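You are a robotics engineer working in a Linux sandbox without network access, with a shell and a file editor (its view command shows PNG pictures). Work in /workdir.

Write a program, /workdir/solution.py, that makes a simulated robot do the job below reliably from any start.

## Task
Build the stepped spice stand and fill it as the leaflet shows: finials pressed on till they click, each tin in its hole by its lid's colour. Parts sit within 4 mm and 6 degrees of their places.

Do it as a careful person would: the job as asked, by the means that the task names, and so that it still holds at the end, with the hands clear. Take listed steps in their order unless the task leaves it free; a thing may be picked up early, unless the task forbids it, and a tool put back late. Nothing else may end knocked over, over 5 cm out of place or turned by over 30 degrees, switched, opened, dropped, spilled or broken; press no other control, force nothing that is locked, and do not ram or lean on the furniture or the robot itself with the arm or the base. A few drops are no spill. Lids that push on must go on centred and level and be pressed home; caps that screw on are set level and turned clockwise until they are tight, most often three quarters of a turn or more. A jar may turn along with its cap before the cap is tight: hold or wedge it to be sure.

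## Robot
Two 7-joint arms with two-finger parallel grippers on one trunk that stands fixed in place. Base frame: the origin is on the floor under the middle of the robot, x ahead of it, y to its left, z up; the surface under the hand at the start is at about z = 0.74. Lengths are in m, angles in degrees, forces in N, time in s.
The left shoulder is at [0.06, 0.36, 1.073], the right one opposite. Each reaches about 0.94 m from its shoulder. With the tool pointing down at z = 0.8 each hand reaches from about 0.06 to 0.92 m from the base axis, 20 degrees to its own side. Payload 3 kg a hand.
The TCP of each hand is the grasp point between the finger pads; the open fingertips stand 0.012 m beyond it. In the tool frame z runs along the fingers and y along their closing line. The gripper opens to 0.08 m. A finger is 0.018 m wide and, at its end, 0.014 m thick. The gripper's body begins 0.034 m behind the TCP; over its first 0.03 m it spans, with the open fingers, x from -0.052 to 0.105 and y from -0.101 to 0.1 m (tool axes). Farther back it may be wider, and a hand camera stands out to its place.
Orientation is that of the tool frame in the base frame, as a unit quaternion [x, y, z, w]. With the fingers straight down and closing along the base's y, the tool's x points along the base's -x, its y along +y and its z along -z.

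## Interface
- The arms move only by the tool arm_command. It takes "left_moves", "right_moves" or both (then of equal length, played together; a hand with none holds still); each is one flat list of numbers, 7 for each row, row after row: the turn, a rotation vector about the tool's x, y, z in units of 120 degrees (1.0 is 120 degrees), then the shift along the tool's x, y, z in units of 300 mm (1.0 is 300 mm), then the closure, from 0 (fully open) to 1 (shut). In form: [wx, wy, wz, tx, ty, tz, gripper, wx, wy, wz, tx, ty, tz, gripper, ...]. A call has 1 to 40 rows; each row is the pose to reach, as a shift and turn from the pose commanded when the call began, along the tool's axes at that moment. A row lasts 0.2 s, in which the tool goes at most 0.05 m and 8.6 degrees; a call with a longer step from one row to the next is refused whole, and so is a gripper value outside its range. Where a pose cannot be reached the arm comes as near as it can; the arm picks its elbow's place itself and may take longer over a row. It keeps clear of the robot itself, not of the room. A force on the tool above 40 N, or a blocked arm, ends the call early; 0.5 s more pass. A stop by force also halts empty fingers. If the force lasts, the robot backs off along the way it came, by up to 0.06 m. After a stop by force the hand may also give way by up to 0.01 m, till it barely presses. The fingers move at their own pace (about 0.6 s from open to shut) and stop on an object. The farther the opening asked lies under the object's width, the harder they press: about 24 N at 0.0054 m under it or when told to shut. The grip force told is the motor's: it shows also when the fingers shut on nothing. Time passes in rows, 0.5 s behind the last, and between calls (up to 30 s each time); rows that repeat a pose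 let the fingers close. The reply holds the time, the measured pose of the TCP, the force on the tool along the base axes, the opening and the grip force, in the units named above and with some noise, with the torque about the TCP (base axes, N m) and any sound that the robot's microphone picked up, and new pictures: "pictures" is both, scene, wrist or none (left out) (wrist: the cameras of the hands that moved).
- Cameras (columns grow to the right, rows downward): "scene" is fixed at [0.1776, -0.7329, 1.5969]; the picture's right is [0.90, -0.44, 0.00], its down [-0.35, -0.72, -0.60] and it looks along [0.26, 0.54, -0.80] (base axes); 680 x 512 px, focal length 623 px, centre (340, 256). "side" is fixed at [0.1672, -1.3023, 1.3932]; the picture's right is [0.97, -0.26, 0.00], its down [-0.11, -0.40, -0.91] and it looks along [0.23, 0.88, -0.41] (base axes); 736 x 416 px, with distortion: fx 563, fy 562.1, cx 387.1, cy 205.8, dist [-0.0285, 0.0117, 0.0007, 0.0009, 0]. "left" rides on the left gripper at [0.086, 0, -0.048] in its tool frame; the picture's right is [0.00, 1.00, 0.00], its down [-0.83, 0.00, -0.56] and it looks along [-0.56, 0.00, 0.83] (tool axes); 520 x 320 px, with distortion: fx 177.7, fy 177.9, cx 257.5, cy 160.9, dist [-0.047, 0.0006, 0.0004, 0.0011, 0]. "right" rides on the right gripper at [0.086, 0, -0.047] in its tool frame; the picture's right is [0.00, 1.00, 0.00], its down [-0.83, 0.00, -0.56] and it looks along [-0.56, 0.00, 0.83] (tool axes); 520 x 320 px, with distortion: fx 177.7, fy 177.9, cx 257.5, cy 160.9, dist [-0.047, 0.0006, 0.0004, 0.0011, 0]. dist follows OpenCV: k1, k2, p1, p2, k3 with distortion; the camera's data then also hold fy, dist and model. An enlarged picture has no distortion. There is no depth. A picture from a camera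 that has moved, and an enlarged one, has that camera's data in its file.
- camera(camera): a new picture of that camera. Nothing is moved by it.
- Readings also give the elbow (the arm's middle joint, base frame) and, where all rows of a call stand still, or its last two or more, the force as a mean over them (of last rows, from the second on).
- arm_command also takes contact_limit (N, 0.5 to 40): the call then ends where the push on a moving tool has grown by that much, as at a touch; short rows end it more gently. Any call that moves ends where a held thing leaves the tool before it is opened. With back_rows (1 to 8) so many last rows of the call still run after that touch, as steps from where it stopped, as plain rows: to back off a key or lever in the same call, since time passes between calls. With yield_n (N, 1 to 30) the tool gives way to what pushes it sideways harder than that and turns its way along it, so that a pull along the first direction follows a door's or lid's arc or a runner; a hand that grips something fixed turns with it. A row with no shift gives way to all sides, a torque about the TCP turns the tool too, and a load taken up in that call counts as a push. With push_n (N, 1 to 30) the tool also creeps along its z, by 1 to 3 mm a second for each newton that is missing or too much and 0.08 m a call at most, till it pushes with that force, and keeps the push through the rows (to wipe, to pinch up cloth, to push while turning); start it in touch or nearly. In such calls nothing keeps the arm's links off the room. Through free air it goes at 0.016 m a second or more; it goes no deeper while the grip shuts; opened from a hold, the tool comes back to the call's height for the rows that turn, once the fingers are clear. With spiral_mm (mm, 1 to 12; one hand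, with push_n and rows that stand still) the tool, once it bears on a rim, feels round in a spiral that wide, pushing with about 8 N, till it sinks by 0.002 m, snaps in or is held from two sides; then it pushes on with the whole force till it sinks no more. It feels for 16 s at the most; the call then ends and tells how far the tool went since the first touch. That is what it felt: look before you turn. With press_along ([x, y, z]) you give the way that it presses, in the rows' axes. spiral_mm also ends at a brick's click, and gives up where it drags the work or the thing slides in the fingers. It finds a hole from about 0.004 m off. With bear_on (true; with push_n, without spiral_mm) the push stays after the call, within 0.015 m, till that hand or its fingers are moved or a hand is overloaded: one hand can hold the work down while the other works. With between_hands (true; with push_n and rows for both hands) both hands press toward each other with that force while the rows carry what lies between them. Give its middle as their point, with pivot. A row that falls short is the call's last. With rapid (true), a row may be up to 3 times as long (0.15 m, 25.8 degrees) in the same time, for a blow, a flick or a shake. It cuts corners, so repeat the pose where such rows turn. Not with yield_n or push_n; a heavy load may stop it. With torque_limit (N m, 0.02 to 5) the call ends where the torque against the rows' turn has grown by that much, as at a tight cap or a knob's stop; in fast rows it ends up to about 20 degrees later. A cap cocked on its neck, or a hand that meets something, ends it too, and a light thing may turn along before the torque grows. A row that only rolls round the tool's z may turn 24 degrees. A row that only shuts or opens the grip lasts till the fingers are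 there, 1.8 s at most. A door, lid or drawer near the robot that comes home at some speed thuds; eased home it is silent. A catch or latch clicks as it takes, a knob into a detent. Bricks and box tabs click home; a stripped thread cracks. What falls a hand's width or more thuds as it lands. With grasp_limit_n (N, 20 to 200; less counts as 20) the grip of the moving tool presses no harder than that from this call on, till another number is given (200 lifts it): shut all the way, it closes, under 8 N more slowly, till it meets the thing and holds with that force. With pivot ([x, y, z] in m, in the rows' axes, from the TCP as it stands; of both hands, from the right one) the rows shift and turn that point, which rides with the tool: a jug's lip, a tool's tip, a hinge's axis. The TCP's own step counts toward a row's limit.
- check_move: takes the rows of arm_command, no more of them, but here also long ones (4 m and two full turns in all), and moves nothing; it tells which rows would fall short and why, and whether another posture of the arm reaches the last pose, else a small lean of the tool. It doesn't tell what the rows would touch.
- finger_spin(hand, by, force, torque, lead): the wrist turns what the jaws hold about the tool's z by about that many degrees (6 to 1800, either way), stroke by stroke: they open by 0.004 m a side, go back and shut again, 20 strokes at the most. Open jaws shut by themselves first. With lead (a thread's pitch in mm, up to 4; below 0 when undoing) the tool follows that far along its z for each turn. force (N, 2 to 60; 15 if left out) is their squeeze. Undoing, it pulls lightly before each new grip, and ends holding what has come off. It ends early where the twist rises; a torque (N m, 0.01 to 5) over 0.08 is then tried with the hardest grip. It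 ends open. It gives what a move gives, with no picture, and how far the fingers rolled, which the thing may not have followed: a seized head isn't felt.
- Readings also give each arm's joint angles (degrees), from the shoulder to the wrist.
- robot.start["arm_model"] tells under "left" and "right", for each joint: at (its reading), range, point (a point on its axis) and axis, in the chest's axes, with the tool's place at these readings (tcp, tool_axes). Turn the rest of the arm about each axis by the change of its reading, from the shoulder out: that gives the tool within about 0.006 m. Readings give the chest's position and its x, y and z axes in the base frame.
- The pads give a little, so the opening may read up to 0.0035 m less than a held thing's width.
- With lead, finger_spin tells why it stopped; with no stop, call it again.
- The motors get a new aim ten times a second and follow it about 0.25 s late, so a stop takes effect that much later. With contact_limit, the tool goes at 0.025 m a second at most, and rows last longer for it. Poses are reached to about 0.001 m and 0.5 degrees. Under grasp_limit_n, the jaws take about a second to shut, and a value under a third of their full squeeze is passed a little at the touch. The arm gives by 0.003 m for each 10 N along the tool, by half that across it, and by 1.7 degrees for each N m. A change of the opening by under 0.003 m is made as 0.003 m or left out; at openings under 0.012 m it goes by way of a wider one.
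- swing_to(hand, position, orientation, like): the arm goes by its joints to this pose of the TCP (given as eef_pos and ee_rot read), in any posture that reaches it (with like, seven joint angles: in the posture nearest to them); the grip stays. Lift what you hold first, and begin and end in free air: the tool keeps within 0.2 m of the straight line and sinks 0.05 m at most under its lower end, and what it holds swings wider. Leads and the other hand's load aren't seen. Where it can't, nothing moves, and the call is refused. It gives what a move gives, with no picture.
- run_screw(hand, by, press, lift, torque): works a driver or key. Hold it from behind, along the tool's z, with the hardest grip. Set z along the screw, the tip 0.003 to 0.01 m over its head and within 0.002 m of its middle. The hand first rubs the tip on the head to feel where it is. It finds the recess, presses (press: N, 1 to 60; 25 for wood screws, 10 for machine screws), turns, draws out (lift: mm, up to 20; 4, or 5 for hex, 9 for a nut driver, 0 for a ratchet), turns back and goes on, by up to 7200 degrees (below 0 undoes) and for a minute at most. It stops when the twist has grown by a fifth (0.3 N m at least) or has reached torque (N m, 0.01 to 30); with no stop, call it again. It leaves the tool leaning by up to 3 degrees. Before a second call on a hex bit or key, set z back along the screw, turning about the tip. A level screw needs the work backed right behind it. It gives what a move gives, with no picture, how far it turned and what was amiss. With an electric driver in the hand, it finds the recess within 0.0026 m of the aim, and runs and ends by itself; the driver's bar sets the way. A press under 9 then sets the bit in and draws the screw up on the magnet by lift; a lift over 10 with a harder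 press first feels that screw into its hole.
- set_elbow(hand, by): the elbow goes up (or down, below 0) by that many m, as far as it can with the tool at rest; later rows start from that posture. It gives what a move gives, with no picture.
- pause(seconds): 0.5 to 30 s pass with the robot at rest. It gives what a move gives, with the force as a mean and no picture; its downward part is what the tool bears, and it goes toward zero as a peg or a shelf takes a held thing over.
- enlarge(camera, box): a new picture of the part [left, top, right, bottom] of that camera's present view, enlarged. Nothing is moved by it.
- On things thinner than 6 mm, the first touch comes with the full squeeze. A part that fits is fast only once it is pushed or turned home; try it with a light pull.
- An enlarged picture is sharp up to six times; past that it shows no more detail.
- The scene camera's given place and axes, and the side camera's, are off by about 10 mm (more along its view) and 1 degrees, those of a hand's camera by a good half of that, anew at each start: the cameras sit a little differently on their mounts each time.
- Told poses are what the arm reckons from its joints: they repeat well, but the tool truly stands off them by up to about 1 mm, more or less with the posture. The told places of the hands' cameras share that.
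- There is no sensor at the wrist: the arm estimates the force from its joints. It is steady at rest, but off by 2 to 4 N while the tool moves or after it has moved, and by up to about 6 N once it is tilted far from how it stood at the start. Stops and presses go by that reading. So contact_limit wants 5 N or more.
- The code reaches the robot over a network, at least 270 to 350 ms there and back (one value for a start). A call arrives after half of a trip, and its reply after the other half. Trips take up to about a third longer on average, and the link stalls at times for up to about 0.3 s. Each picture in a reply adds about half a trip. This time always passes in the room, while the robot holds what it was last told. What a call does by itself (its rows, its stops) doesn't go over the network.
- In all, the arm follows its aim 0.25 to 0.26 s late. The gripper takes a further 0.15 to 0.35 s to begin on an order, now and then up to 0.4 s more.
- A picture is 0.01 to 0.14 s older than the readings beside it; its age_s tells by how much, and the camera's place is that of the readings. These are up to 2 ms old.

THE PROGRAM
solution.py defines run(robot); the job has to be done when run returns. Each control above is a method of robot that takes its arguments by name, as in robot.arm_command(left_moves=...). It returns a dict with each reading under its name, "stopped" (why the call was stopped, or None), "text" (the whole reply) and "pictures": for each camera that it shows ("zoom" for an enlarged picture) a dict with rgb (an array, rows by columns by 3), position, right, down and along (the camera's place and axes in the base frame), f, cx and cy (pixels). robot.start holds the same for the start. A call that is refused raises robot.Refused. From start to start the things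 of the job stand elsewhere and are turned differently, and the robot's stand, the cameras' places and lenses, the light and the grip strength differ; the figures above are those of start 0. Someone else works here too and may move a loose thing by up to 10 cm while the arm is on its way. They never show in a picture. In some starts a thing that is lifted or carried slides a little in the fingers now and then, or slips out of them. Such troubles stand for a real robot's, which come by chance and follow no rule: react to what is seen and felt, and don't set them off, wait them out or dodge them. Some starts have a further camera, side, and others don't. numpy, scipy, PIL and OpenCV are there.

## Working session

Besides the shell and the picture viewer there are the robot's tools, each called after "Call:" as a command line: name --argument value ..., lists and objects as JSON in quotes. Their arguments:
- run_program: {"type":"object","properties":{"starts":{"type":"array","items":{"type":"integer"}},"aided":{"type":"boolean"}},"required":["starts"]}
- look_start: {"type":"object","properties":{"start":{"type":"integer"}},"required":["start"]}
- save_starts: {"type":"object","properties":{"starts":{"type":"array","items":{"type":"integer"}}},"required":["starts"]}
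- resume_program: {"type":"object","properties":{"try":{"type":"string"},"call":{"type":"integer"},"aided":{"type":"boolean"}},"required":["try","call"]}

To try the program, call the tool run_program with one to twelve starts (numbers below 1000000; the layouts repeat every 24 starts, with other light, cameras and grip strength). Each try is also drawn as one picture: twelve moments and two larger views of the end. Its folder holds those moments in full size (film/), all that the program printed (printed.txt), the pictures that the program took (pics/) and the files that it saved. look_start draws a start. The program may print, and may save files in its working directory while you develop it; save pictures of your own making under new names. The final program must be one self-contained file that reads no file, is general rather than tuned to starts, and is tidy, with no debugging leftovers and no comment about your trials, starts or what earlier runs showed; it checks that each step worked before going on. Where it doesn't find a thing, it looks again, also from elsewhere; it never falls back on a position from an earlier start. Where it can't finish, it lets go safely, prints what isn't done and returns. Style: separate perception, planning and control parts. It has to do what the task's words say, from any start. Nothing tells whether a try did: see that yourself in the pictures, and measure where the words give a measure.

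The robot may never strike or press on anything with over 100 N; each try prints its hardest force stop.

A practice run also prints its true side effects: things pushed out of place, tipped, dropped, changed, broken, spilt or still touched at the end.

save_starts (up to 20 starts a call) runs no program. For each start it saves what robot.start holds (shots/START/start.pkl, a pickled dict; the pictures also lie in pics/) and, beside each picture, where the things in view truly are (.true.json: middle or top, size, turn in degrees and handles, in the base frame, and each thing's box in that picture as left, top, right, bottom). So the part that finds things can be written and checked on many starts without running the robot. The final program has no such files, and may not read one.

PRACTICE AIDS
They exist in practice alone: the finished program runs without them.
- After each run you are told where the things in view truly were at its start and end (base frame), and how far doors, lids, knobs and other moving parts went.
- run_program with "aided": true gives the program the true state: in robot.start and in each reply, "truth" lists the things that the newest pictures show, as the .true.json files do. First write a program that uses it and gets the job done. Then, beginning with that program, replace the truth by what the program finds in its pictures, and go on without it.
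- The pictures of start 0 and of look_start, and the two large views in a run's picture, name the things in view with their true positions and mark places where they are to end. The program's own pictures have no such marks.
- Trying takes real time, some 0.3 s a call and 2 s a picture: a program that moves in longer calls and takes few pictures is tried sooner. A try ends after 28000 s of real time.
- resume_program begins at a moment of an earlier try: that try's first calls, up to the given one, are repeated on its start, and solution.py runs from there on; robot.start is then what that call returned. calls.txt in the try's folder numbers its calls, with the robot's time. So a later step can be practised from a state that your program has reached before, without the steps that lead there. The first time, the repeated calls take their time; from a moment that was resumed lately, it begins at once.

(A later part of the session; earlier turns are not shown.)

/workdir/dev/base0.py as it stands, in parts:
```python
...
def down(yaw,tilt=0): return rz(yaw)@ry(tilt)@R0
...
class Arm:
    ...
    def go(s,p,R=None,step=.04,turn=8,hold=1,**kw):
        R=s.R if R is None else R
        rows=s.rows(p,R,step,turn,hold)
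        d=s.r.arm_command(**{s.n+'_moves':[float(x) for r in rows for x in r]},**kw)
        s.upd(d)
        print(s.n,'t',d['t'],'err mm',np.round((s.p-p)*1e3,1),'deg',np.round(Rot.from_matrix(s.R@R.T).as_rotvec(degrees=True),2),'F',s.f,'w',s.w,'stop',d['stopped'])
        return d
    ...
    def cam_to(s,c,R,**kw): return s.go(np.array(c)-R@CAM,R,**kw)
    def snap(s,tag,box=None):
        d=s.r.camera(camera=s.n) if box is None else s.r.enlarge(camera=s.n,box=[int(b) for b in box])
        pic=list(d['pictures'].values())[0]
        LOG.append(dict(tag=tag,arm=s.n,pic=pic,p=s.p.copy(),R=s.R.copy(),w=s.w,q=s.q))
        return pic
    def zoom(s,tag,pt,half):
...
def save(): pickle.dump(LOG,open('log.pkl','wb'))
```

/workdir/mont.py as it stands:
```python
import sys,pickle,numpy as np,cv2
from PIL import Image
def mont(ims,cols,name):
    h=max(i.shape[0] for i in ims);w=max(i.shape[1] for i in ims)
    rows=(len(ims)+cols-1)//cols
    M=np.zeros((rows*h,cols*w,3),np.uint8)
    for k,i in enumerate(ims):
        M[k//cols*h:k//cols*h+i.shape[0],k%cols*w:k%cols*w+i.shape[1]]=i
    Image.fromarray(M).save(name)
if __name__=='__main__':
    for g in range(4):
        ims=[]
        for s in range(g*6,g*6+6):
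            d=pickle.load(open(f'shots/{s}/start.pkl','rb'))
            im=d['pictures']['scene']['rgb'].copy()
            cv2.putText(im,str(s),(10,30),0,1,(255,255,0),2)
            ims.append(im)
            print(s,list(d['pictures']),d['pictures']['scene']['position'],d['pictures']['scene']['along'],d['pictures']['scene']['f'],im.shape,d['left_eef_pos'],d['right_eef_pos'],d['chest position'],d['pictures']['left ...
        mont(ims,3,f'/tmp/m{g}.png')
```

View /tmp/a.png

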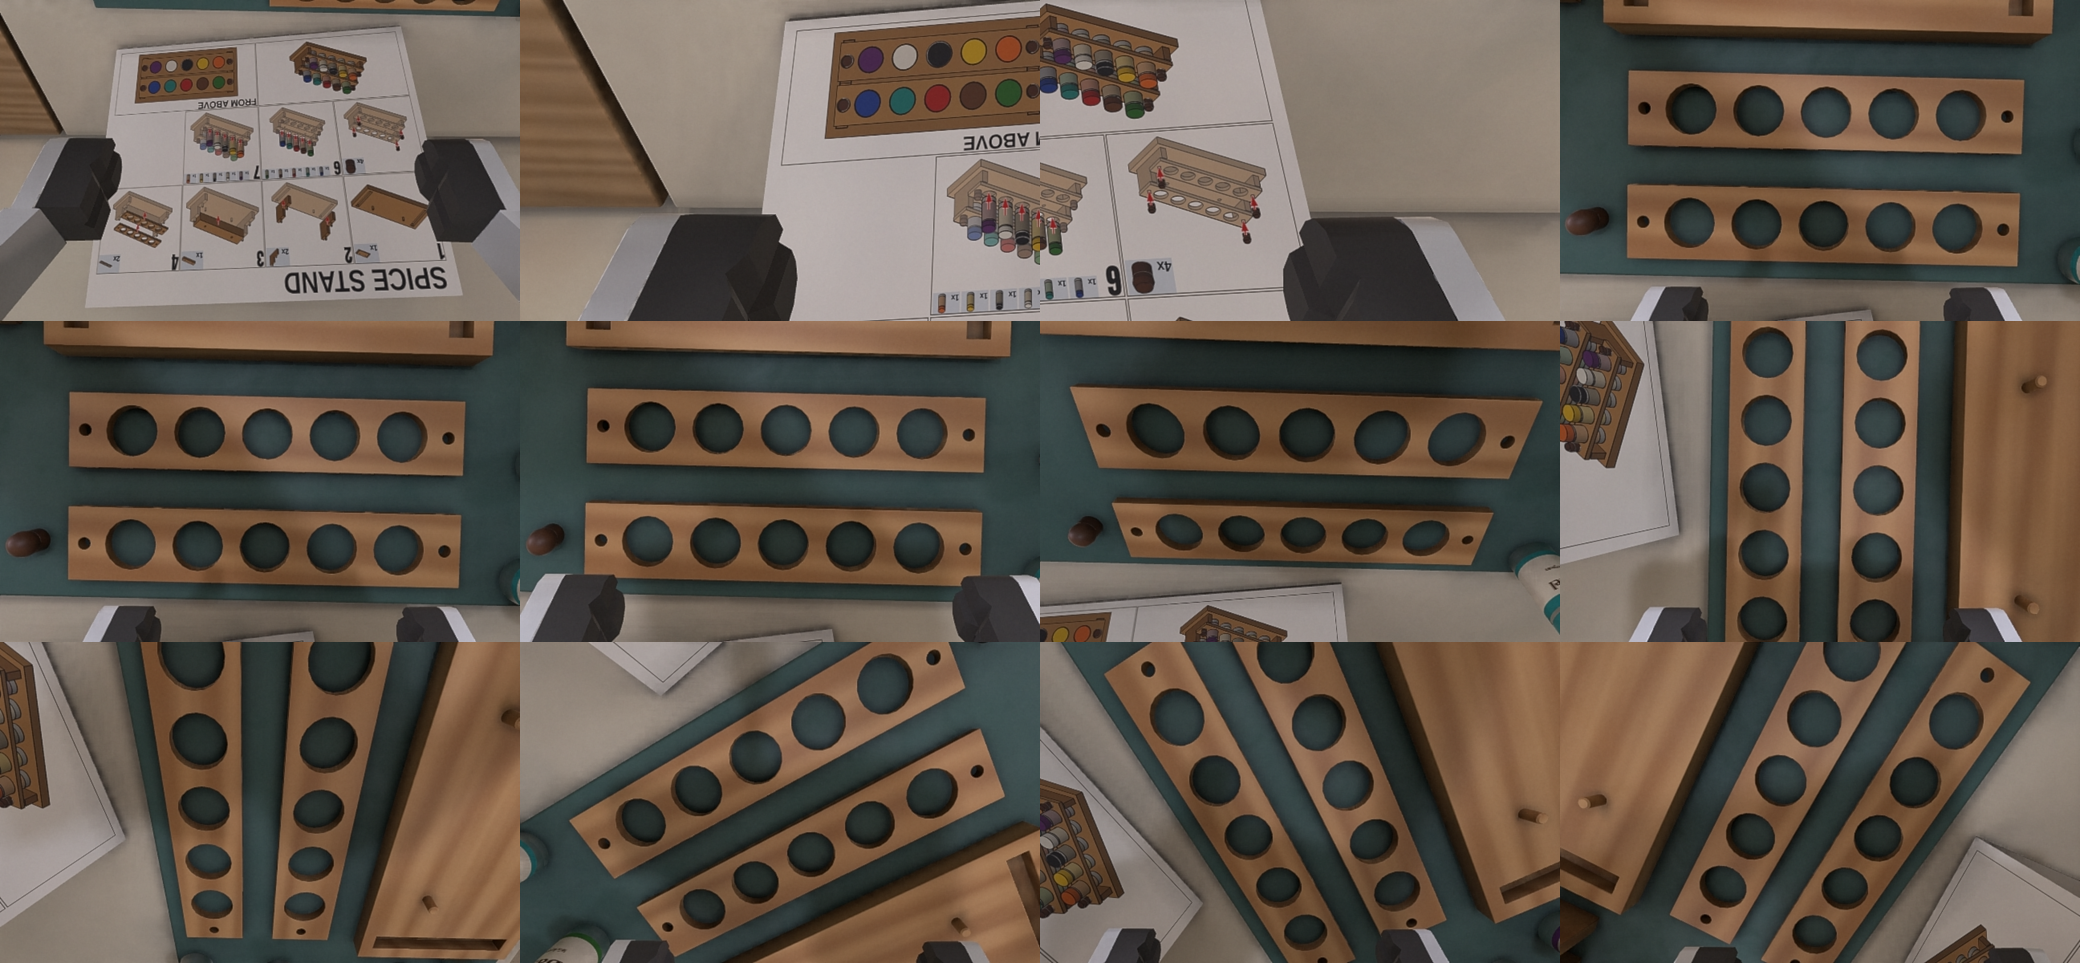

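View /tmp/b.png

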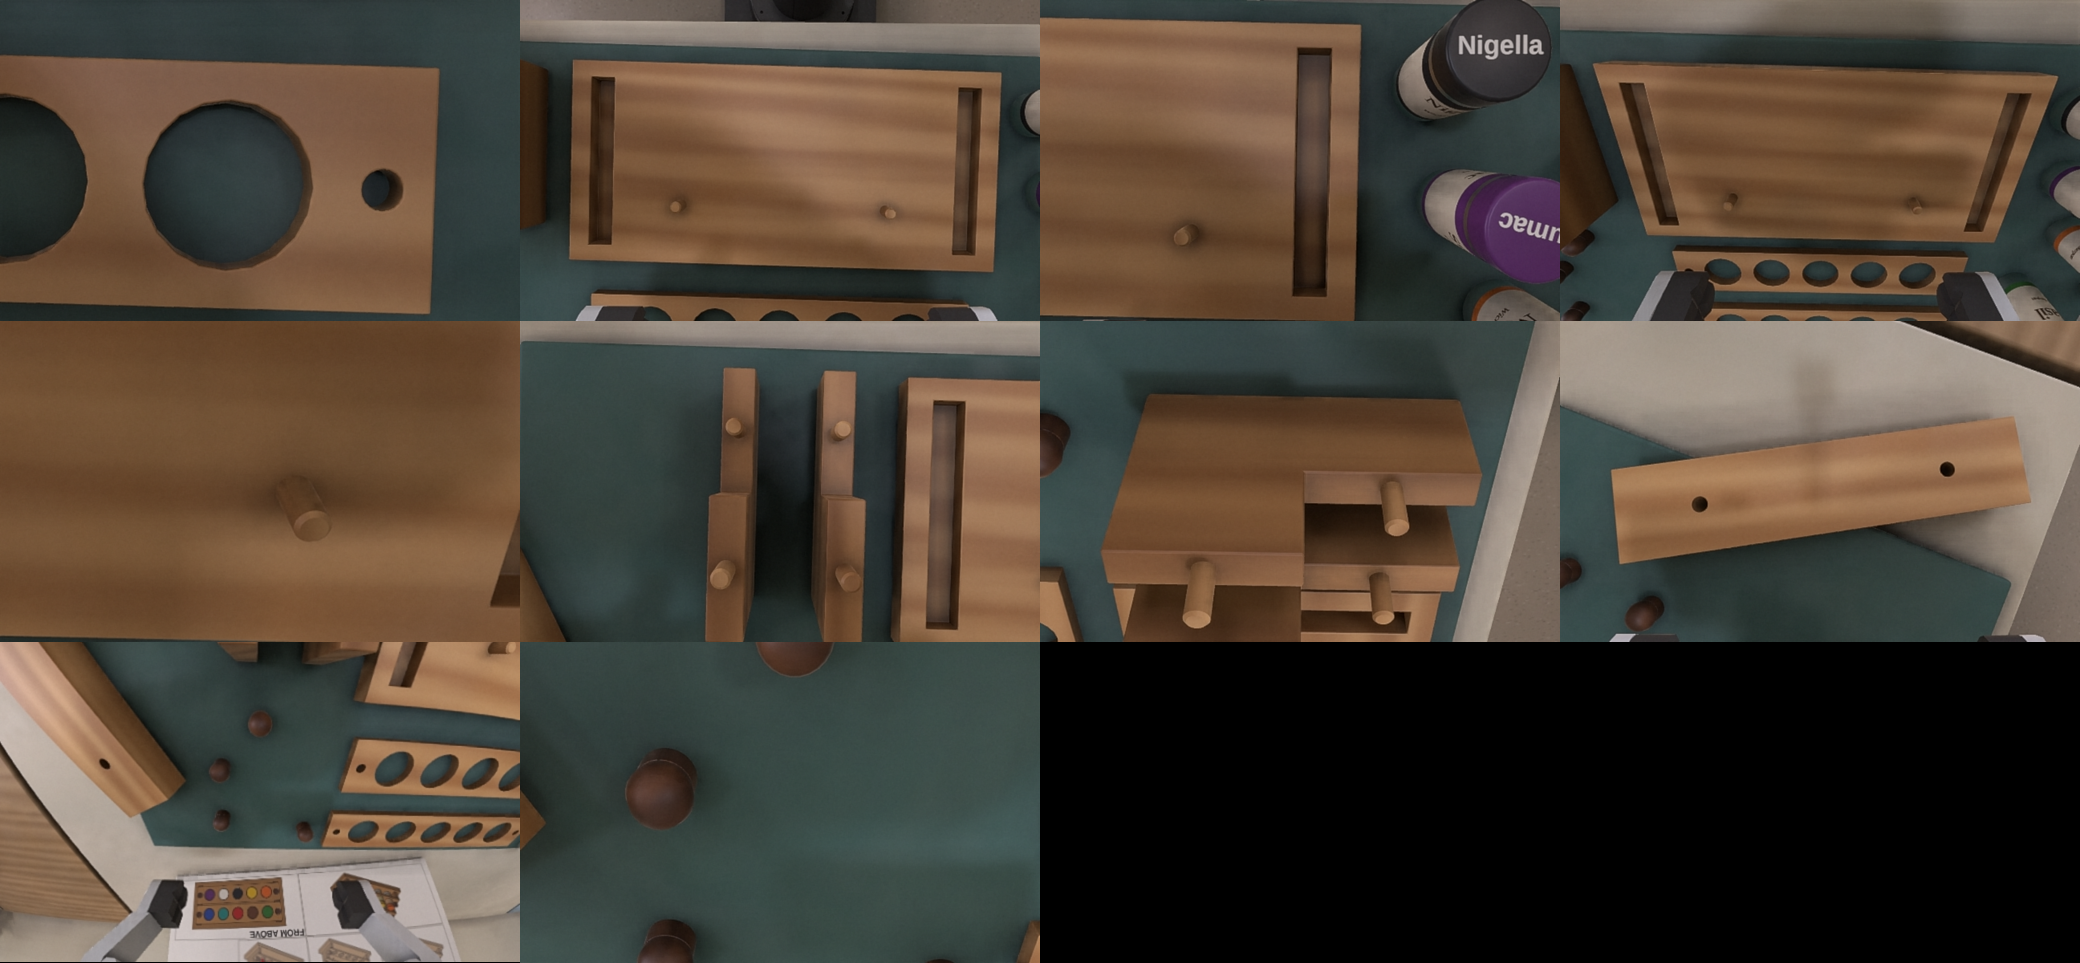

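```bash
cd /workdir; cat > dev/meas.py <<'E'
import numpy as np,cv2,pickle,sys
from scipy.spatial.transform import Rotation as Rot
from scipy.optimize import least_squares
sys.path.insert(0,'/workdir')
from mont import mont
def pose(p=(0,0,0),rv=(0,0,0)):
    T=np.eye(4);T[:3,:3]=Rot.from_rotvec(rv).as_matrix();T[:3,3]=p;return T
def ap(T,X): return X@T[:3,:3].T+T[:3,3]
def line(a,b,n):
    a=np.array(a,float);b=np.array(b,float);t=(np.arange(n)+.5)/n
    return a+t[:,None]*(b-a),np.tile((b-a)/np.linalg.norm(b-a),(n,1))
def circ(x,y,z,r,n):
    a=np.arange(n)*2*np.pi/n
    return np.c_[x+r*np.cos(a),y+r*np.sin(a),np.full(n,z)],np.c_[-np.sin(a),np.cos(a),0*a]
def rect(x0,x1,y0,y1,z,nx,ny):
    return [line((x0,y0,z),(x1,y0,z),nx),line((x0,y1,z),(x1,y1,z),nx),line((x0,y0,z),(x0,y1,z),ny),line((x1,y0,z),(x1,y1,z),ny)]
def sil(x,y,z0,z1,r,c,n):
    d=c[:2]-(x,y);D=np.linalg.norm(d);a=np.arctan2(d[1],d[0]);b=np.arccos(min(1,r/D))
    return [line((x+r*np.cos(a+s*b),y+r*np.sin(a+s*b),z0),(x+r*np.cos(a+s*b),y+r*np.sin(a+s*b),z1),n) for s in(1,-1)]
def blocked(X,c,boxes):
    out=np.zeros(len(X),bool)
    for lo,hi in boxes:
        lo=np.array(lo)+3e-4;hi=np.array(hi)-3e-4
        d=c-X+1e-12;t0=(lo-X)/d;t1=(hi-X)/d
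        a=np.minimum(t0,t1).max(1);b=np.maximum(t0,t1).min(1)
        out|=(a<b)&(b>0)&(a<1)
    return out
def camT(l):
    p=l['pic'];T=np.eye(4);T[:3,:3]=np.c_[p['right'],p['down'],p['along']];T[:3,3]=p['position'];return T
def proj(p,X): return np.c_[p['f']*X[:,0]/X[:,2]+p['cx'],p['f']*X[:,1]/X[:,2]+p['cy']]
def find(img,uv,n,R):
    s=np.arange(-R-1,R+1.01,.5);t=np.c_[-n[:,1],n[:,0]]
    P=0
    for k in(-1.5,0,1.5):
        q=(uv[:,None]+s[None,:,None]*n[:,None]+k*t[:,None]).astype(np.float32)
        P=P+cv2.remap(img,q[...,0],q[...,1],cv2.INTER_CUBIC,borderMode=cv2.BORDER_REPLICATE)/3
    g=np.linalg.norm(P[:,2:]-P[:,:-2],axis=2);s=s[1:-1]
    w=g*np.exp(-.5*(s/R)**2);k=np.clip(w.argmax(1),1,len(s)-2);i=np.arange(len(uv))
    a,b,c=g[i,k-1],g[i,k],g[i,k+1]
    ok=(b>=a)&(b>=c)&(b>2)
    return s[k]+.25*(a-c)/np.minimum(a-2*b+c,-1e-6),ok
def solve(views,model,P,free,ranges,show=None,prior={}):
    """model(P,cam_world)-> list of (T, edges, boxes)"""
    def geom(P,l,vis=False):
        C=camT(l)@pose([P['m%d'%i]*1e-3 for i in range(3)],np.radians([P['m%d'%i] for i in range(3,6)]))
        obs=model(P,C[:3,3],l);Xs=[];Ts=[]
        for T,E,B in obs:
            if not E: continue
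            Xs.append(ap(T,np.vstack([e[0] for e in E])));Ts.append(np.vstack([e[1] for e in E])@T[:3,:3].T)
        X=np.vstack(Xs);Tn=np.vstack(Ts);Ci=np.linalg.inv(C)
        pic=dict(l['pic']);pic['f']*=1+P.get('df',0)/100;pic['cx']+=P.get('dc',0);pic['cy']+=P.get('dc',0)
        uv=proj(pic,ap(Ci,X))
        if not vis: return uv
        t=proj(pic,ap(Ci,X+1e-4*Tn))-uv;t/=np.linalg.norm(t,axis=1)[:,None]
        v=(uv>3).all(1)&(uv<(516,317)).all(1)
        for T,E,B in obs:
            Ti=np.linalg.inv(T);v&=~blocked(ap(Ti,X),ap(Ti,C[:3,3]),B)
        return uv,np.c_[-t[:,1],t[:,0]],v
    for R in ranges:
        M=[]
        for l in views:
            uv,n,v=geom(P,l,True)
            img=cv2.GaussianBlur(l['pic']['rgb'].astype(np.float32),(0,0),.7)
            d,ok=find(img,uv,n,R);v&=ok
            M.append((v,(uv+d[:,None]*n)[v],n[v]))
        def res(x):
            Q=dict(P);Q.update(zip(free,x))
            return np.concatenate([((geom(Q,l)[v]-u)*n).sum(1) for l,(v,u,n) in zip(views,M)]+[[(Q[k]-m)/s for k,(m,s) in prior.items()]])
        r=least_squares(res,[P[k] for k in free],loss='cauchy',f_scale=max(.25,R/8),max_nfev=12,diff_step=None)
        P.update(zip(free,r.x))
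    print('median',np.median(abs(r.fun)),{k:round(float(P[k]),2) for k in free})
    if show:
        ims=[]
        for l in views:
            uv,n,v=geom(P,l,True);im=cv2.resize(l['pic']['rgb'],None,fx=1.5,fy=1.5,interpolation=cv2.INTER_CUBIC)
            for u in uv[v]: cv2.circle(im,tuple(np.round((u*1.5+.25)*16).astype(int)),10,(0,255,255),-1,16,4)
            ims.append(im)
        mont(ims,min(len(ims),2),show)
    return P
def opose(P,k): return pose([P[k+a]*1e-3 for a in 'xyz'],np.radians([P.get(k+'a',0),P.get(k+'b',0),P[k+'c']]))
E
cat > dev/m1.py <<'E'
from meas import *
L=pickle.load(open('/workdir/runs/004_start1/log.pkl','rb'))
def rail(P,c,l):
    w,ln,h=P['w']/2e3,P['l']/2e3,.009
    E=rect(-w,w,-ln,ln,h,10,40)+[circ(0,k*P['pitch']/1e3,h,P['R']/1e3,24) for k in range(-2,3)]+[circ(0,k*P['py']/1e3,h,P['r']/1e3,12) for k in(-1,1)]
    return [(opose(P,k),E,[]) for k in 'AB']
P=dict(w=56,l=298,pitch=50,R=19,py=135,r=4.7,Ax=589,Ay=-52,Az=752,Ac=-1,Bx=675,By=-54,Bz=752,Bc=-1,**{'m%d'%i:0 for i in range(6)},df=0,dc=0)
V=L[3:13]
m=['m%d'%i for i in range(6)]
solve(V[:3],rail,P,m[:3],[12,8,4])
solve(V[:7],rail,P,m,[12,8,4])
solve(V,rail,P,m+'Ax Ay Ac Bx By Bc'.split(),[8,4])
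solve(V,rail,P,m+'Ax Ay Ac Bx By Bc pitch R py r'.split(),[4,2,1.5])
solve(V,rail,P,m+'Ax Ay Az Ac Bx By Bz Bc pitch R py r w l dc df'.split(),[2,1.5],'/tmp/a.png')
pickle.dump(P,open('/tmp/P1.pkl','wb'))
for l in V:
    Q=dict(P);solve([l],rail,Q,m[:3],[2])
E
cd dev; time python3 m1.py
```

```text
median 0.7908249072600854 {'m0': -1.93, 'm1': -3.52, 'm2': 4.43}
median 0.5365895062569384 {'m0': -3.26, 'm1': -6.75, 'm2': 4.53, 'm3': -0.7, 'm4': 0.2, 'm5': -0.4}
median 0.4632705963537351 {'m0': -1.28, 'm1': -8.15, 'm2': 6.62, 'm3': -0.8, 'm4': 0.04, 'm5': -0.2, 'Ax': 588.24, 'Ay': -51.24, 'Ac': -1.23, 'Bx': 673.26, 'By': -53.11, 'Bc': -1.22}
median 0.10628752296985276 {'m0': -1.39, 'm1': -7.43, 'm2': 4.2, 'm3': -0.61, 'm4': 0.07, 'm5': -0.18, 'Ax': 587.81, 'Ay': -51.19, 'Ac': -1.25, 'Bx': 673.69, 'By': -53.07, 'Bc': -1.25, 'pitch': 50.97, 'R': 19.0, 'py': 136.92, 'r': 4.51}
median 0.09090462235526087 {'m0': -1.61, 'm1': -7.72, 'm2': 4.59, 'm3': -0.63, 'm4': 0.07, 'm5': -0.21, 'Ax': 587.88, 'Ay': -51.19, 'Az': 751.95, 'Ac': -1.21, 'Bx': 673.62, 'By': -53.02, 'Bz': 751.91, 'Bc': -1.21, 'pitch': 50.86, 'R': 18.97, 'py': 136.64, 'r': 4.5, 'w': 55.81, 'l': 297.18, 'dc': -0.29, 'df': 0.07}
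median 0.0695994798109782 {'m0': -1.63, 'm1': -7.74, 'm2': 4.5}
median 0.06914446309209188 {'m0': -1.7, 'm1': -7.75, 'm2': 4.56}
median 0.06920786251109975 {'m0': -1.62, 'm1': -7.71, 'm2': 4.61}
median 0.07228791104866836 {'m0': -1.52, 'm1': -7.77, 'm2': 4.78}
median 0.07293033224518511 {'m0': -1.63, 'm1': -7.74, 'm2': 4.58}
median 0.07768318176579367 {'m0': -1.7, 'm1': -7.7, 'm2': 4.69}
median 0.08704295773797095 {'m0': -1.57, 'm1': -7.56, 'm2': 4.29}
median 0.07640931405281669 {'m0': -1.61, 'm1': -7.75, 'm2': 4.77}
median 0.07397137350123636 {'m0': -1.4, 'm1': -7.82, 'm2': 4.44}
median 0.09987780852542591 {'m0': -1.84, 'm1': -7.81, 'm2': 4.13}
real	0m9.765s
user	0m13.667s
sys	0m0.375s
```

```bash
cd /workdir/dev; cat > m2.py <<'E'
from meas import *
exec(open('m1.py').read().split('P=dict(w')[0])
P=pickle.load(open('/tmp/P1.pkl','rb'))
m=['m%d'%i for i in range(6)]
P.update(pitch=51,py=137,dc=-.5,df=0)
solve(L[3:13],rail,P,m+'Ax Ay Az Ac Bx By Bz Bc R r w l'.split(),[2,1.5])
P.update(dc=-.5,df=0)
solve(L[3:13],rail,P,m+'Ax Ay Az Ac Bx By Bz Bc R r w l df'.split(),[2,1.5])
P.update(df=0)
solve(L[3:13],rail,P,m+'Ax Ay Az Ac Bx By Bz Bc R r w l pitch py'.split(),[2,1.5])
M={k:P[k] for k in m+['dc','df']}
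def plinth(P,c,l):
    T=opose(P,'A');c=ap(np.linalg.inv(T),c)
    w,ln,h=P['w']/2e3,P['l']/2e3,P['h']/1e3
    E=rect(-w,w,-ln,ln,h,20,40)
    for s in(-1,1):
        E+=rect(-P['sl']/2e3,P['sl']/2e3,s*P['sy']/1e3-P['sw']/2e3,s*P['sy']/1e3+P['sw']/2e3,h,20,5)
        E+=sil(P['px']/1e3,s*P['py']/1e3,h+.002,h+.012,P['r']/1e3,c,8)+[circ(P['px']/1e3,s*P['py']/1e3,h+P['ph']/1e3,P['r2']/1e3,16)]
    return [(T,E,[])]
P=dict(M,w=150,l=320,h=20,sl=125.5,sw=17.5,sy=137,px=32,py=80,r=4,r2=3.5,ph=14,Ax=455,Ay=-48,Az=752,Ac=-1.2)
V=L[13:18]
solve(V,plinth,P,'Ax Ay Ac h'.split(),[6,3])
solve(V,plinth,P,'Ax Ay Ac h w l sl sw sy px py'.split(),[8,4,2])
solve(V,plinth,P,'Ax Ay Ac h w l sl sw sy px py r r2 ph'.split(),[3,2],'/tmp/a.png')
def sides(P,c,l):
    O=[]
    for k in 'AB':
        T=opose(P,k);cc=ap(np.linalg.inv(T),c)
        w,t,h1,h2,s=P['w']/2e3,P['t']/2e3,P['h1']/1e3,P['h2']/1e3,P['s']/1e3
        E=rect(-w,s,-t,t,h1,12,4)+rect(s,w,-t,t,h2,12,4)+rect(-w,w,-t,t,0,20,4)
        for y in(-t,t): E+=[line((-w,y,0),(-w,y,h1),8),line((w,y,0),(w,y,h2),12),line((s,y,h1),(s,y,h2),6)]
        for x,h in((P['p1']/1e3,h1),(P['p2']/1e3,h2)):
            E+=sil(x,0,h+.002,h+.015,P['r']/1e3,cc,8)+[circ(x,0,h+P['ph']/1e3,P['r2']/1e3,16)]
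        O.append((T,E,[((-w,-t,0),(w,t,h1)),((s,-t,0),(w,t,h2))]))
    return O
P=dict(M,w=124,t=16,h1=42,h2=77,s=0,p1=-31,p2=31,r=4,r2=3.5,ph=18,Ax=441,Ay=-248,Az=752,Ac=-1.2,Bx=440,By=-298,Bz=752,Bc=-1.2)
V=L[17:19]
solve(V,sides,P,'Ax Ay Bx By h1 h2'.split(),[14,8,5])
solve(V,sides,P,'Ax Ay Bx By Ac Bc h1 h2 ph p1 p2 s'.split(),[8,4,2])
solve(V,sides,P,'Ax Ay Bx By Ac Bc h1 h2 ph p1 p2 s w t r r2'.split(),[3,2],'/tmp/b.png')
E
time python3 m2.py; python3 -c "
from meas import *
a=np.array(__import__('PIL.Image').Image.open('/tmp/a.png'));b=np.array(__import__('PIL.Image').Image.open('/tmp/b.png'))
__import__('PIL.Image').Image.fromarray(np.vstack([a[481:962],b])).save('/tmp/c.png')"
```

```text
median 0.09627573109628752 {'m0': -1.71, 'm1': -7.77, 'm2': 4.4, 'm3': -0.59, 'm4': 0.06, 'm5': -0.22, 'Ax': 587.77, 'Ay': -51.22, 'Az': 751.8, 'Ac': -1.2, 'Bx': 673.7, 'By': -53.02, 'Bz': 751.72, 'Bc': -1.19, 'R': 19.01, 'r': 4.51, 'w': 55.95, 'l': 297.74}
median 0.09635932308733285 {'m0': -1.7, 'm1': -7.73, 'm2': 4.64, 'm3': -0.58, 'm4': 0.05, 'm5': -0.22, 'Ax': 587.77, 'Ay': -51.23, 'Az': 751.8, 'Ac': -1.2, 'Bx': 673.7, 'By': -53.02, 'Bz': 751.72, 'Bc': -1.19, 'R': 19.01, 'r': 4.51, 'w': 55.94, 'l': 297.77, 'df': -0.11}
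median 0.0911980406277382 {'m0': -1.7, 'm1': -7.9, 'm2': 4.82, 'm3': -0.63, 'm4': 0.05, 'm5': -0.21, 'Ax': 587.88, 'Ay': -51.21, 'Az': 751.95, 'Ac': -1.21, 'Bx': 673.59, 'By': -53.03, 'Bz': 751.93, 'Bc': -1.21, 'R': 18.97, 'r': 4.49, 'w': 55.79, 'l': 297.04, 'pitch': 50.86, 'py': 136.62}
median 0.3327598693824719 {'Ax': 454.83, 'Ay': -48.67, 'Ac': -1.15, 'h': 19.07}
median 0.1798893900527473 {'Ax': 454.79, 'Ay': -48.69, 'Ac': -1.14, 'h': 19.22, 'w': 149.66, 'l': 319.53, 'sl': 125.6, 'sw': 17.5, 'sy': 136.87, 'px': 30.43, 'py': 76.1}
median 0.1642096806949253 {'Ax': 454.8, 'Ay': -48.67, 'Ac': -1.13, 'h': 19.22, 'w': 149.63, 'l': 319.52, 'sl': 125.63, 'sw': 17.51, 'sy': 136.86, 'px': 30.88, 'py': 76.31, 'r': 4.08, 'r2': 3.9, 'ph': 13.75}
median 0.41853886871467566 {'Ax': 440.64, 'Ay': -248.48, 'Bx': 439.53, 'By': -298.33, 'h1': 41.66, 'h2': 76.53}
median 0.26389164316201347 {'Ax': 440.98, 'Ay': -248.49, 'Bx': 439.93, 'By': -298.36, 'Ac': -1.25, 'Bc': -1.14, 'h1': 41.7, 'h2': 76.58, 'ph': 18.01, 'p1': -31.36, 'p2': 30.5, 's': -0.45}
median 0.19022524365455154 {'Ax': 440.59, 'Ay': -248.48, 'Bx': 439.52, 'By': -298.34, 'Ac': -1.24, 'Bc': -1.12, 'h1': 41.69, 'h2': 76.66, 'ph': 17.44, 'p1': -30.93, 'p2': 31.21, 's': -0.06, 'w': 123.06, 't': 15.92, 'r': 4.04, 'r2': 3.99}
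real	0m10.010s
user	0m14.403s
sys	0m0.148s
```

View /tmp/c.png

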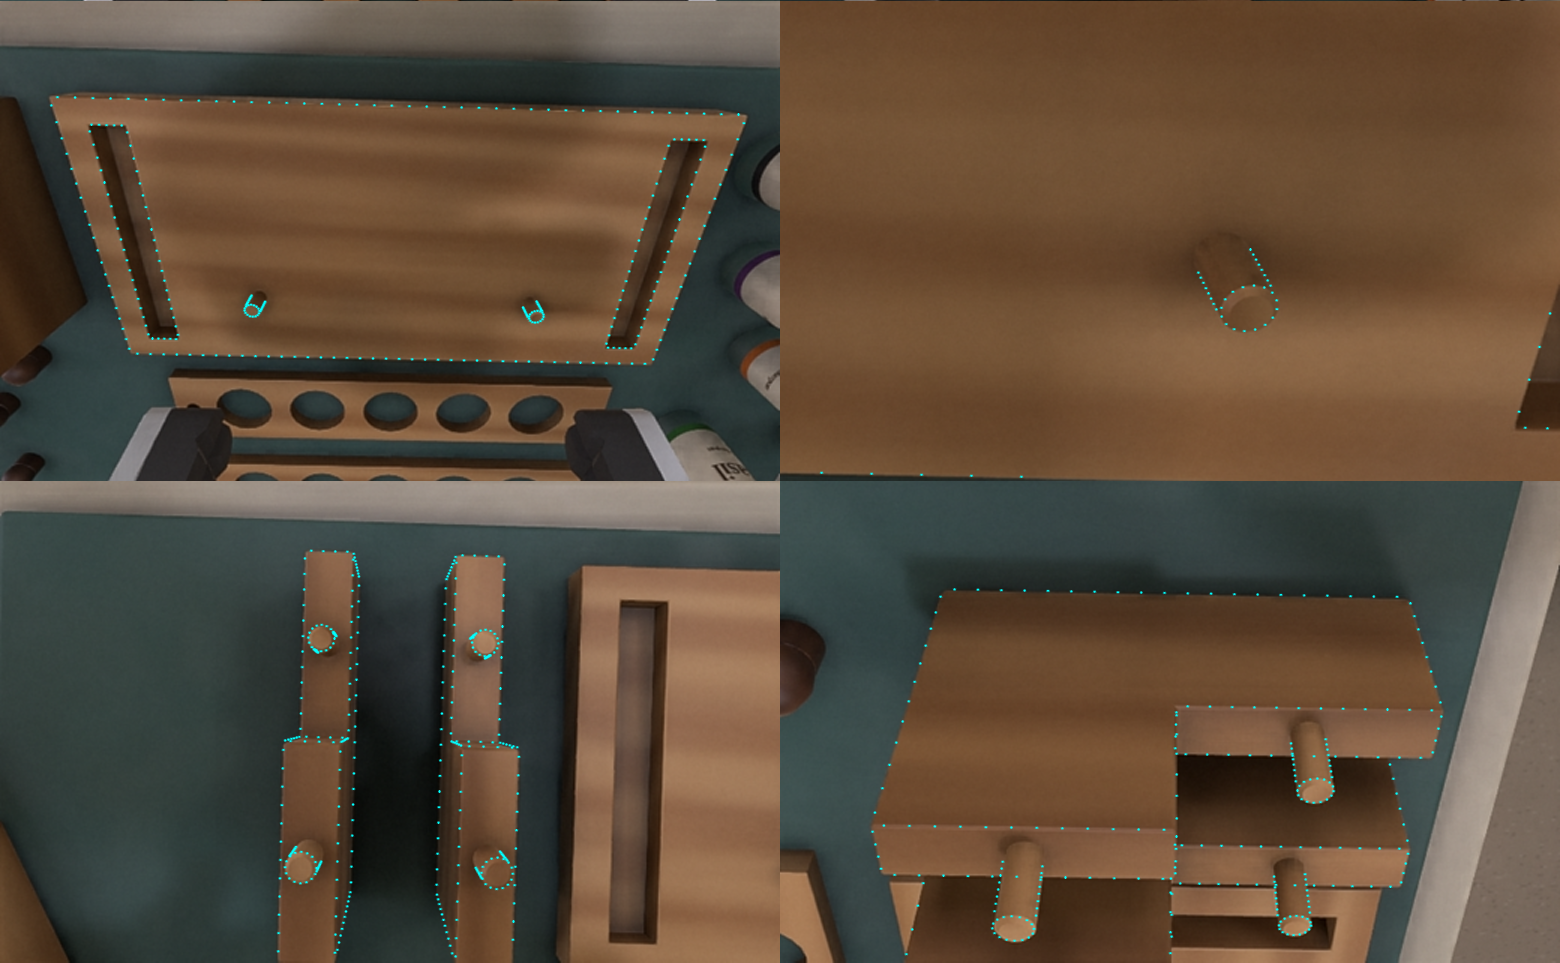

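```bash
cd /workdir
cat > dev/e2.py <<'E'
def run(robot):
    L=Arm(robot,'left');A=Arm(robot,'right')
    A.go([.5,-.45,1.05],down(0))
    T=np.array([.668,-.011,.761])
    for yaw,tilt,off in [(0,20,[-.04,.05,.24]),(0,0,[-.15,0,.22]),(-90,10,[0,.12,.24]),(-150,20,[.0,.06,.24]),(40,20,[-.05,0,.22])]:
        L.cam_to(T+off,down(yaw,tilt),hold=2)
        L.zoom('rails',T,.19)
    L.cam_to([.55,0,1.05],down(0,0),hold=2);L.snap('leaf');L.zoom('leaf',[.9,-.05,.85],.3)
    L.cam_to([.6,.15,1.0],down(-20,0),hold=2);L.zoom('leaf',[.9,-.05,.85],.3)
    L.cam_to([.58,.27,1.15],down(0,20),hold=2);L.snap('tins');L.zoom('tins',[.6,.27,.8],.3)
    L.cam_to([.42,.36,.93],down(0,20),hold=2);L.zoom('lying',[.445,.359,.758],.08)
    L.cam_to([.36,.36,.9],down(0,0),hold=2);L.zoom('lying',[.445,.359,.758],.08)
    L.cam_to([.5,.42,.93],down(-90,0),hold=2);L.zoom('stand',[.52,.29,.79],.09);L.zoom('lying',[.445,.359,.758],.08)
    L.cam_to([.5,.32,.98],down(-90,10),hold=2);L.zoom('stand',[.52,.29,.79],.09)
    L.go([.5,.1,1.0],down(0,0),hold=2)
    A.cam_to([.5,-.2,1.12],down(90,-30),hold=2);A.zoom('hand',L.p+[0,0,.04],.2);A.zoom('hand',L.p+[0,0,.01],.07)
    L.go([.5,.1,1.0],down(-90,0),hold=2);A.zoom('hand',L.p+[0,0,.04],.2);A.zoom('hand',L.p+[0,0,.01],.07)
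    L.go([.5,.35,1.05],down(0,0),hold=2)
    T=np.array([.668,-.011,.761])
    for yaw,tilt,off in [(0,10,[-.08,-.05,.24]),(90,10,[0,-.12,.24]),(150,20,[.0,-.06,.24]),(-40,10,[-.1,0,.22])]:
        A.cam_to(T+off,down(yaw,tilt),hold=2)
        A.zoom('rails',T,.19)
    A.cam_to([.62,-.25,.93],down(0,0),hold=2);A.snap('fin');A.zoom('fin',[.68,-.25,.76],.08)
    A.cam_to([.6,-.23,.90],down(0,0),hold=2);A.zoom('fin',[.70,-.23,.76],.06)
    robot.camera(camera='scene')
    save()
E
cat dev/base0.py dev/e2.py > solution.py; python3 -c "
import json
for t in json.load(open('shots/14/pics/000_scene.true.json'))['things']: print(t['name'],t['centre'],t['size'],t['yaw'],t['tilt'])"
```

```text
rack plinth [0.535, -0.013, 0.769] [0.32, 0.15, 0.034] -89.0 0
stepped side [0.528, -0.213, 0.799] [0.016, 0.124, 0.095] -89.0 0
stepped side [0.529, -0.263, 0.799] [0.016, 0.124, 0.095] -89.0 0
riser block [0.696, -0.4, 0.769] [0.252, 0.056, 0.035] -45.0 6
holed rail [0.668, -0.011, 0.756] [0.298, 0.056, 0.009] -89.0 0
holed rail [0.754, -0.01, 0.756] [0.298, 0.056, 0.009] -89.0 0
basil tin [0.682, 0.202, 0.792] [0.037, 0.037, 0.08] -104.0 0
caraway tin [0.545, 0.267, 0.792] [0.037, 0.037, 0.08] -87.0 0
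chilli tin [0.613, 0.268, 0.792] [0.037, 0.037, 0.08] -70.0 0
fennel tin [0.745, 0.227, 0.792] [0.037, 0.037, 0.08] -119.0 0
juniper tin [0.445, 0.359, 0.758] [0.037, 0.037, 0.08] -179.0 90
mace tin [0.608, 0.189, 0.792] [0.037, 0.037, 0.08] -64.0 0
mustard tin [0.76, 0.379, 0.758] [0.037, 0.037, 0.08] -179.0 90
nigella tin [0.444, 0.178, 0.792] [0.037, 0.037, 0.08] 85.0 0
sesame tin [0.694, 0.297, 0.792] [0.037, 0.037, 0.08] 165.0 0
sumac tin [0.52, 0.188, 0.792] [0.037, 0.037, 0.08] -118.0 0
```

Call:
run_program --starts '[14]'

```text
start 14: the program crashed; ended at 22 s after 14 calls; force stops 0; side effects: none; picture: runs/005_start14/film.png
truly, at the start (base frame, m): rack plinth middle [0.535, -0.013, 0.769], turned -89.0 degrees; stepped side middle [0.528, -0.213, 0.799], turned -89.0 degrees; stepped side middle [0.529, -0.263, 0.799], turned -89.0 degrees; riser block middle [0.696, -0.4, 0.769], turned -45.0 degrees; holed rail middle [0.668, -0.011, 0.756], turned -89.0 degrees; holed rail middle [0.754, -0.01, 0.756], turned -89.0 degrees; basil tin middle [0.682, 0.202, 0.792], turned -104.0 degrees; caraway tin middle [0.545, 0.267, 0.792], turned -87.0 degrees; chilli tin middle [0.613, 0.268, 0.792], turned -70.0 degrees; fennel tin middle [0.745, 0.227, 0.792], turned -119.0 degrees; juniper tin middle [0.445, 0.359, 0.758], turned -179.0 degrees; mace tin middle [0.608, 0.189, 0.792], turned -64.0 degrees; mustard tin middle [0.76, 0.379, 0.758], turned -179.0 degrees; nigella tin middle [0.444, 0.178, 0.792], turned 85.0 degrees; sesame tin middle [0.694, 0.297, 0.792], turned 165.0 degrees; sumac tin middle [0.52, 0.188, 0.792], turned -118.0 degrees
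truly, at the end (base frame, m): rack plinth middle [0.535, -0.013, 0.769], turned -89.0 degrees; stepped side middle [0.528, -0.213, 0.799], turned -89.0 degrees; stepped side middle [0.529, -0.263, 0.799], turned -89.0 degrees; riser block middle [0.696, -0.4, 0.769], turned -45.0 degrees; holed rail middle [0.668, -0.011, 0.756], turned -89.0 degrees; holed rail middle [0.754, -0.01, 0.756], turned -89.0 degrees; basil tin middle [0.682, 0.202, 0.792], turned -104.0 degrees; caraway tin middle [0.545, 0.267, 0.792], turned -87.0 degrees; chilli tin middle [0.613, 0.268, 0.792], turned -70.0 degrees; fennel tin middle [0.745, 0.227, 0.792], turned -119.0 degrees; juniper tin middle [0.445, 0.359, 0.758], turned -179.0 degrees; mace tin middle [0.608, 0.189, 0.792], turned -64.0 degrees; mustard tin middle [0.76, 0.379, 0.758], turned -179.0 degrees; nigella tin middle [0.444, 0.178, 0.792], turned 85.0 degrees; sesame tin middle [0.694, 0.297, 0.792], turned 165.0 degrees; sumac tin middle [0.52, 0.188, 0.792], turned -118.0 degrees
right t 2.3 err mm [-0.4 -0.2  0.3] deg [0.11 0.   0.  ] F [0.7 0.8 1. ] w 0.08 stop None
left t 5.0 err mm [-0.4 -0.5  0.3] deg [0.   0.04 0.  ] F [ 1.3  1.1 -1. ] w 0.08 stop None
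left t 7.3 err mm [-0.1  0.3  0.2] deg [ 0.    0.   -0.23] F [0.3 0.4 1. ] w 0.08 stop None
left t 11.4 err mm [0.4 0.7 0.2] deg [ 0.14 -0.12  0.4 ] F [ 0.3  0.5 -0.2] w 0.08 stop None
left t 14.8 err mm [-0.5 -0.1 -0.5] deg [-0.44 -0.02 -0.19] F [ 0.2  2.5 -1. ] w 0.08 stop None
left t 19.7 err mm [-16.9  -3.6   5.8] deg [-2.000e-02  5.000e-02  4.835e+01] F [0.1 1.3 0.1] w 0.08 stop None
left t 21.2 err mm [ 13.3  26.2 -89.3] deg [-15.02  15.4   87.43] F [0.  1.2 0.3] w 0.08 stop None
Traceback (most recent call last):
  File "solution.py", line 57, in run
    L.cam_to([.55,0,1.05],down(0,0),hold=2);L.snap('leaf');L.zoom('leaf',[.9,-.05,.85],.3)
                                                           ~~~~~~^^^^^^^^^^^^^^^^^^^^^^^^^
  File "solution.py", line 48, in zoom
    return s.snap(tag,[u-hw,v-hh,u+hw,v+hh])
           ~~~~~~^^^^^^^^^^^^^^^^^^^^^^^^^^^
  File "solution.py", line 35, in snap
    d=s.r.camera(camera=s.n) if box is None else s.r.enlarge(camera=s.n,box=[int(b) for b in box])
                                                 ~~~~~~~~~~~^^^^^^^^^^^^^^^^^^^^^^^^^^^^^^^^^^^^^^
Refused: -293 is not a number from 0 to 520
```

```bash
cd /workdir; sed -i 's/\[(0,20,\[-.04,.05,.24\]),(0,0,\[-.15,0,.22\]),(-90,10,\[0,.12,.24\]),(-150,20,\[.0,.06,.24\]),(40,20,\[-.05,0,.22\])\]/[(0,20,[-.04,.05,.24]),(-90,10,[0,.12,.24]),(-150,20,[.0,.06,.24]),(-50,0,[-.1,.1,.22]),(40,20,[-.05,0,.22])]/; s/(0,10,\[-.08,-.05,.24\]),(90,10,\[0,-.12,.24\]),(150,20,\[.0,-.06,.24\]),(-40,10,\[-.1,0,.22\])/(90,10,[0,-.12,.24]),(150,20,[.0,-.06,.24]),(50,10,[-.08,-.08,.24]),(-20,10,[-.1,0,.22])/' dev/e2.py; sed -i 's/hw=max(44,half\*P\[.f.\]\/x\[2\])/hw=min(259,max(44,half*P["f"]\/x[2]))/' dev/base0.py; cat dev/base0.py dev/e2.py > solution.py
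```

```text
(no output)
```

Call:
run_program --starts '[14]'

```text
start 14: the program ran to its end; ended at 80 s after 50 calls; force stops 0; side effects: none; picture: runs/006_start14/film.png
truly, at the start (base frame, m): rack plinth middle [0.535, -0.013, 0.769], turned -89.0 degrees; stepped side middle [0.528, -0.213, 0.799], turned -89.0 degrees; stepped side middle [0.529, -0.263, 0.799], turned -89.0 degrees; riser block middle [0.696, -0.4, 0.769], turned -45.0 degrees; holed rail middle [0.668, -0.011, 0.756], turned -89.0 degrees; holed rail middle [0.754, -0.01, 0.756], turned -89.0 degrees; basil tin middle [0.682, 0.202, 0.792], turned -104.0 degrees; caraway tin middle [0.545, 0.267, 0.792], turned -87.0 degrees; chilli tin middle [0.613, 0.268, 0.792], turned -70.0 degrees; fennel tin middle [0.745, 0.227, 0.792], turned -119.0 degrees; juniper tin middle [0.445, 0.359, 0.758], turned -179.0 degrees; mace tin middle [0.608, 0.189, 0.792], turned -64.0 degrees; mustard tin middle [0.76, 0.379, 0.758], turned -179.0 degrees; nigella tin middle [0.444, 0.178, 0.792], turned 85.0 degrees; sesame tin middle [0.694, 0.297, 0.792], turned 165.0 degrees; sumac tin middle [0.52, 0.188, 0.792], turned -118.0 degrees
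truly, at the end (base frame, m): rack plinth middle [0.535, -0.013, 0.769], turned -89.0 degrees; stepped side middle [0.528, -0.213, 0.799], turned -89.0 degrees; stepped side middle [0.529, -0.263, 0.799], turned -89.0 degrees; riser block middle [0.696, -0.4, 0.769], turned -45.0 degrees; holed rail middle [0.668, -0.011, 0.756], turned -89.0 degrees; holed rail middle [0.754, -0.01, 0.756], turned -89.0 degrees; basil tin middle [0.682, 0.202, 0.792], turned -104.0 degrees; caraway tin middle [0.545, 0.267, 0.792], turned -87.0 degrees; chilli tin middle [0.613, 0.268, 0.792], turned -70.0 degrees; fennel tin middle [0.745, 0.227, 0.792], turned -119.0 degrees; juniper tin middle [0.445, 0.359, 0.758], turned -179.0 degrees; mace tin middle [0.608, 0.189, 0.792], turned -64.0 degrees; mustard tin middle [0.76, 0.379, 0.758], turned -179.0 degrees; nigella tin middle [0.444, 0.178, 0.792], turned 85.0 degrees; sesame tin middle [0.694, 0.297, 0.792], turned 165.0 degrees; sumac tin middle [0.52, 0.188, 0.792], turned -118.0 degrees
right t 2.3 err mm [-0.4 -0.2  0.3] deg [0.11 0.   0.  ] F [0.7 0.8 1. ] w 0.08 stop None
left t 5.0 err mm [-0.4 -0.5  0.3] deg [0.   0.04 0.  ] F [ 1.3  1.1 -1. ] w 0.08 stop None
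left t 9.1 err mm [0.  0.6 0.1] deg [-0.02 -0.06 -0.25] F [ 0.2  0.9 -1.1] w 0.08 stop None
left t 12.3 err mm [ 0.5 -0.2  0.1] deg [-0.16  0.04  0.22] F [0.5 1.  0.2] w 0.08 stop None
left t 16.6 err mm [-0.2 -0.  -0.4] deg [ 0.26  0.01 -0.05] F [0.2 0.3 0.3] w 0.08 stop None
left t 20.7 err mm [ 0.  -0.7 -0.1] deg [-0.08  0.08  0.15] F [0.7 0.  0.8] w 0.08 stop None
left t 23.6 err mm [0.  0.5 0.1] deg [ 0.23 -0.11 -0.11] F [ 0.2  1.3 -1.9] w 0.08 stop None
left t 26.6 err mm [-0.7  0.  -0.9] deg [-0.04 -0.23  0.08] F [ 0.5  0.1 -0.1] w 0.08 stop None
left t 29.3 err mm [1.1 0.2 0.2] deg [-0.34  0.04  0.06] F [0.2 0.2 0.1] w 0.08 stop None
left t 33.1 err mm [-1.4  1.1  0.1] deg [ 0.11  0.04 -0.02] F [2.3 0.  0.9] w 0.08 stop None
left t 35.3 err mm [ 0.6 -0.2  0.3] deg [0.11 0.34 0.23] F [-0.3  0.5  0.3] w 0.08 stop None
left t 39.4 err mm [ 0.1 -0.2 -0.4] deg [-0.24 -0.08 -0.16] F [0.6 0.9 0.4] w 0.08 stop None
left t 42.2 err mm [-0.9  0.   0.7] deg [ 0.15 -0.08 -0.01] F [ 0.6  0.7 -0.7] w 0.08 stop None
left t 46.4 err mm [-0.6  0.2 -0.7] deg [ 0.23 -0.11 -0.34] F [ 1.6 -0.7  0.2] w 0.08 stop None
right t 50.0 err mm [-0.3  0.5 -0.4] deg [ 0.1   0.1  -0.06] F [2.6 0.6 1.8] w 0.08 stop None
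left t 54.6 err mm [ 0.  -0.1  0.1] deg [-0.08  0.08  0.16] F [ 0.1  1.2 -0.6] w 0.08 stop None
left t 59.2 err mm [-0.1  0.4 -0.6] deg [-0.34 -0.11 -0.11] F [1.1 0.1 0.5] w 0.08 stop None
right t 61.8 err mm [ 0.8 -0.7 -0.9] deg [-0.15 -0.08  0.01] F [ 0.4 -0.4  2.4] w 0.08 stop None
right t 65.2 err mm [ 0.3 -0.2  0.4] deg [-0.36  0.06  0.03] F [ 0.8 -1.7  0.5] w 0.08 stop None
right t 69.5 err mm [-0.1  0.6 -0.4] deg [ 0.35 -0.2   0.24] F [0.2 0.6 1.4] w 0.08 stop None
right t 73.0 err mm [ 0.2 -0.6  0.3] deg [-0.14  0.05 -0.22] F [ 2.2 -0.1  1.9] w 0.08 stop None
right t 75.9 err mm [-0.1  0.  -0.2] deg [0.   0.11 0.11] F [0.3 0.8 0.9] w 0.08 stop None
right t 78.7 err mm [-0.8 -0.1 -0.2] deg [0.   0.23 0.  ] F [ 1.6  0.2 -0.4] w 0.08 stop None
```

```bash
cd /workdir; python3 -c "
from mont import *
L=pickle.load(open('runs/006_start14/log.pkl','rb'))
print([(i,l['tag']) for i,l in enumerate(L)])
mont([l['pic']['rgb'] for l in L[5:19]+L[24:]],4,'/tmp/a.png')
"
```

```text
[(0, 'rails'), (1, 'rails'), (2, 'rails'), (3, 'rails'), (4, 'rails'), (5, 'leaf'), (6, 'leaf'), (7, 'leaf'), (8, 'tins'), (9, 'tins'), (10, 'lying'), (11, 'lying'), (12, 'stand'), (13, 'lying'), (14, 'stand'), (15, 'hand'), (16, 'hand'), (17, 'hand'), (18, 'hand'), (19, 'rails'), (20, 'rails'), (21, 'rails'), (22, 'rails'), (23, 'fin'), (24, 'fin'), (25, 'fin')]
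```

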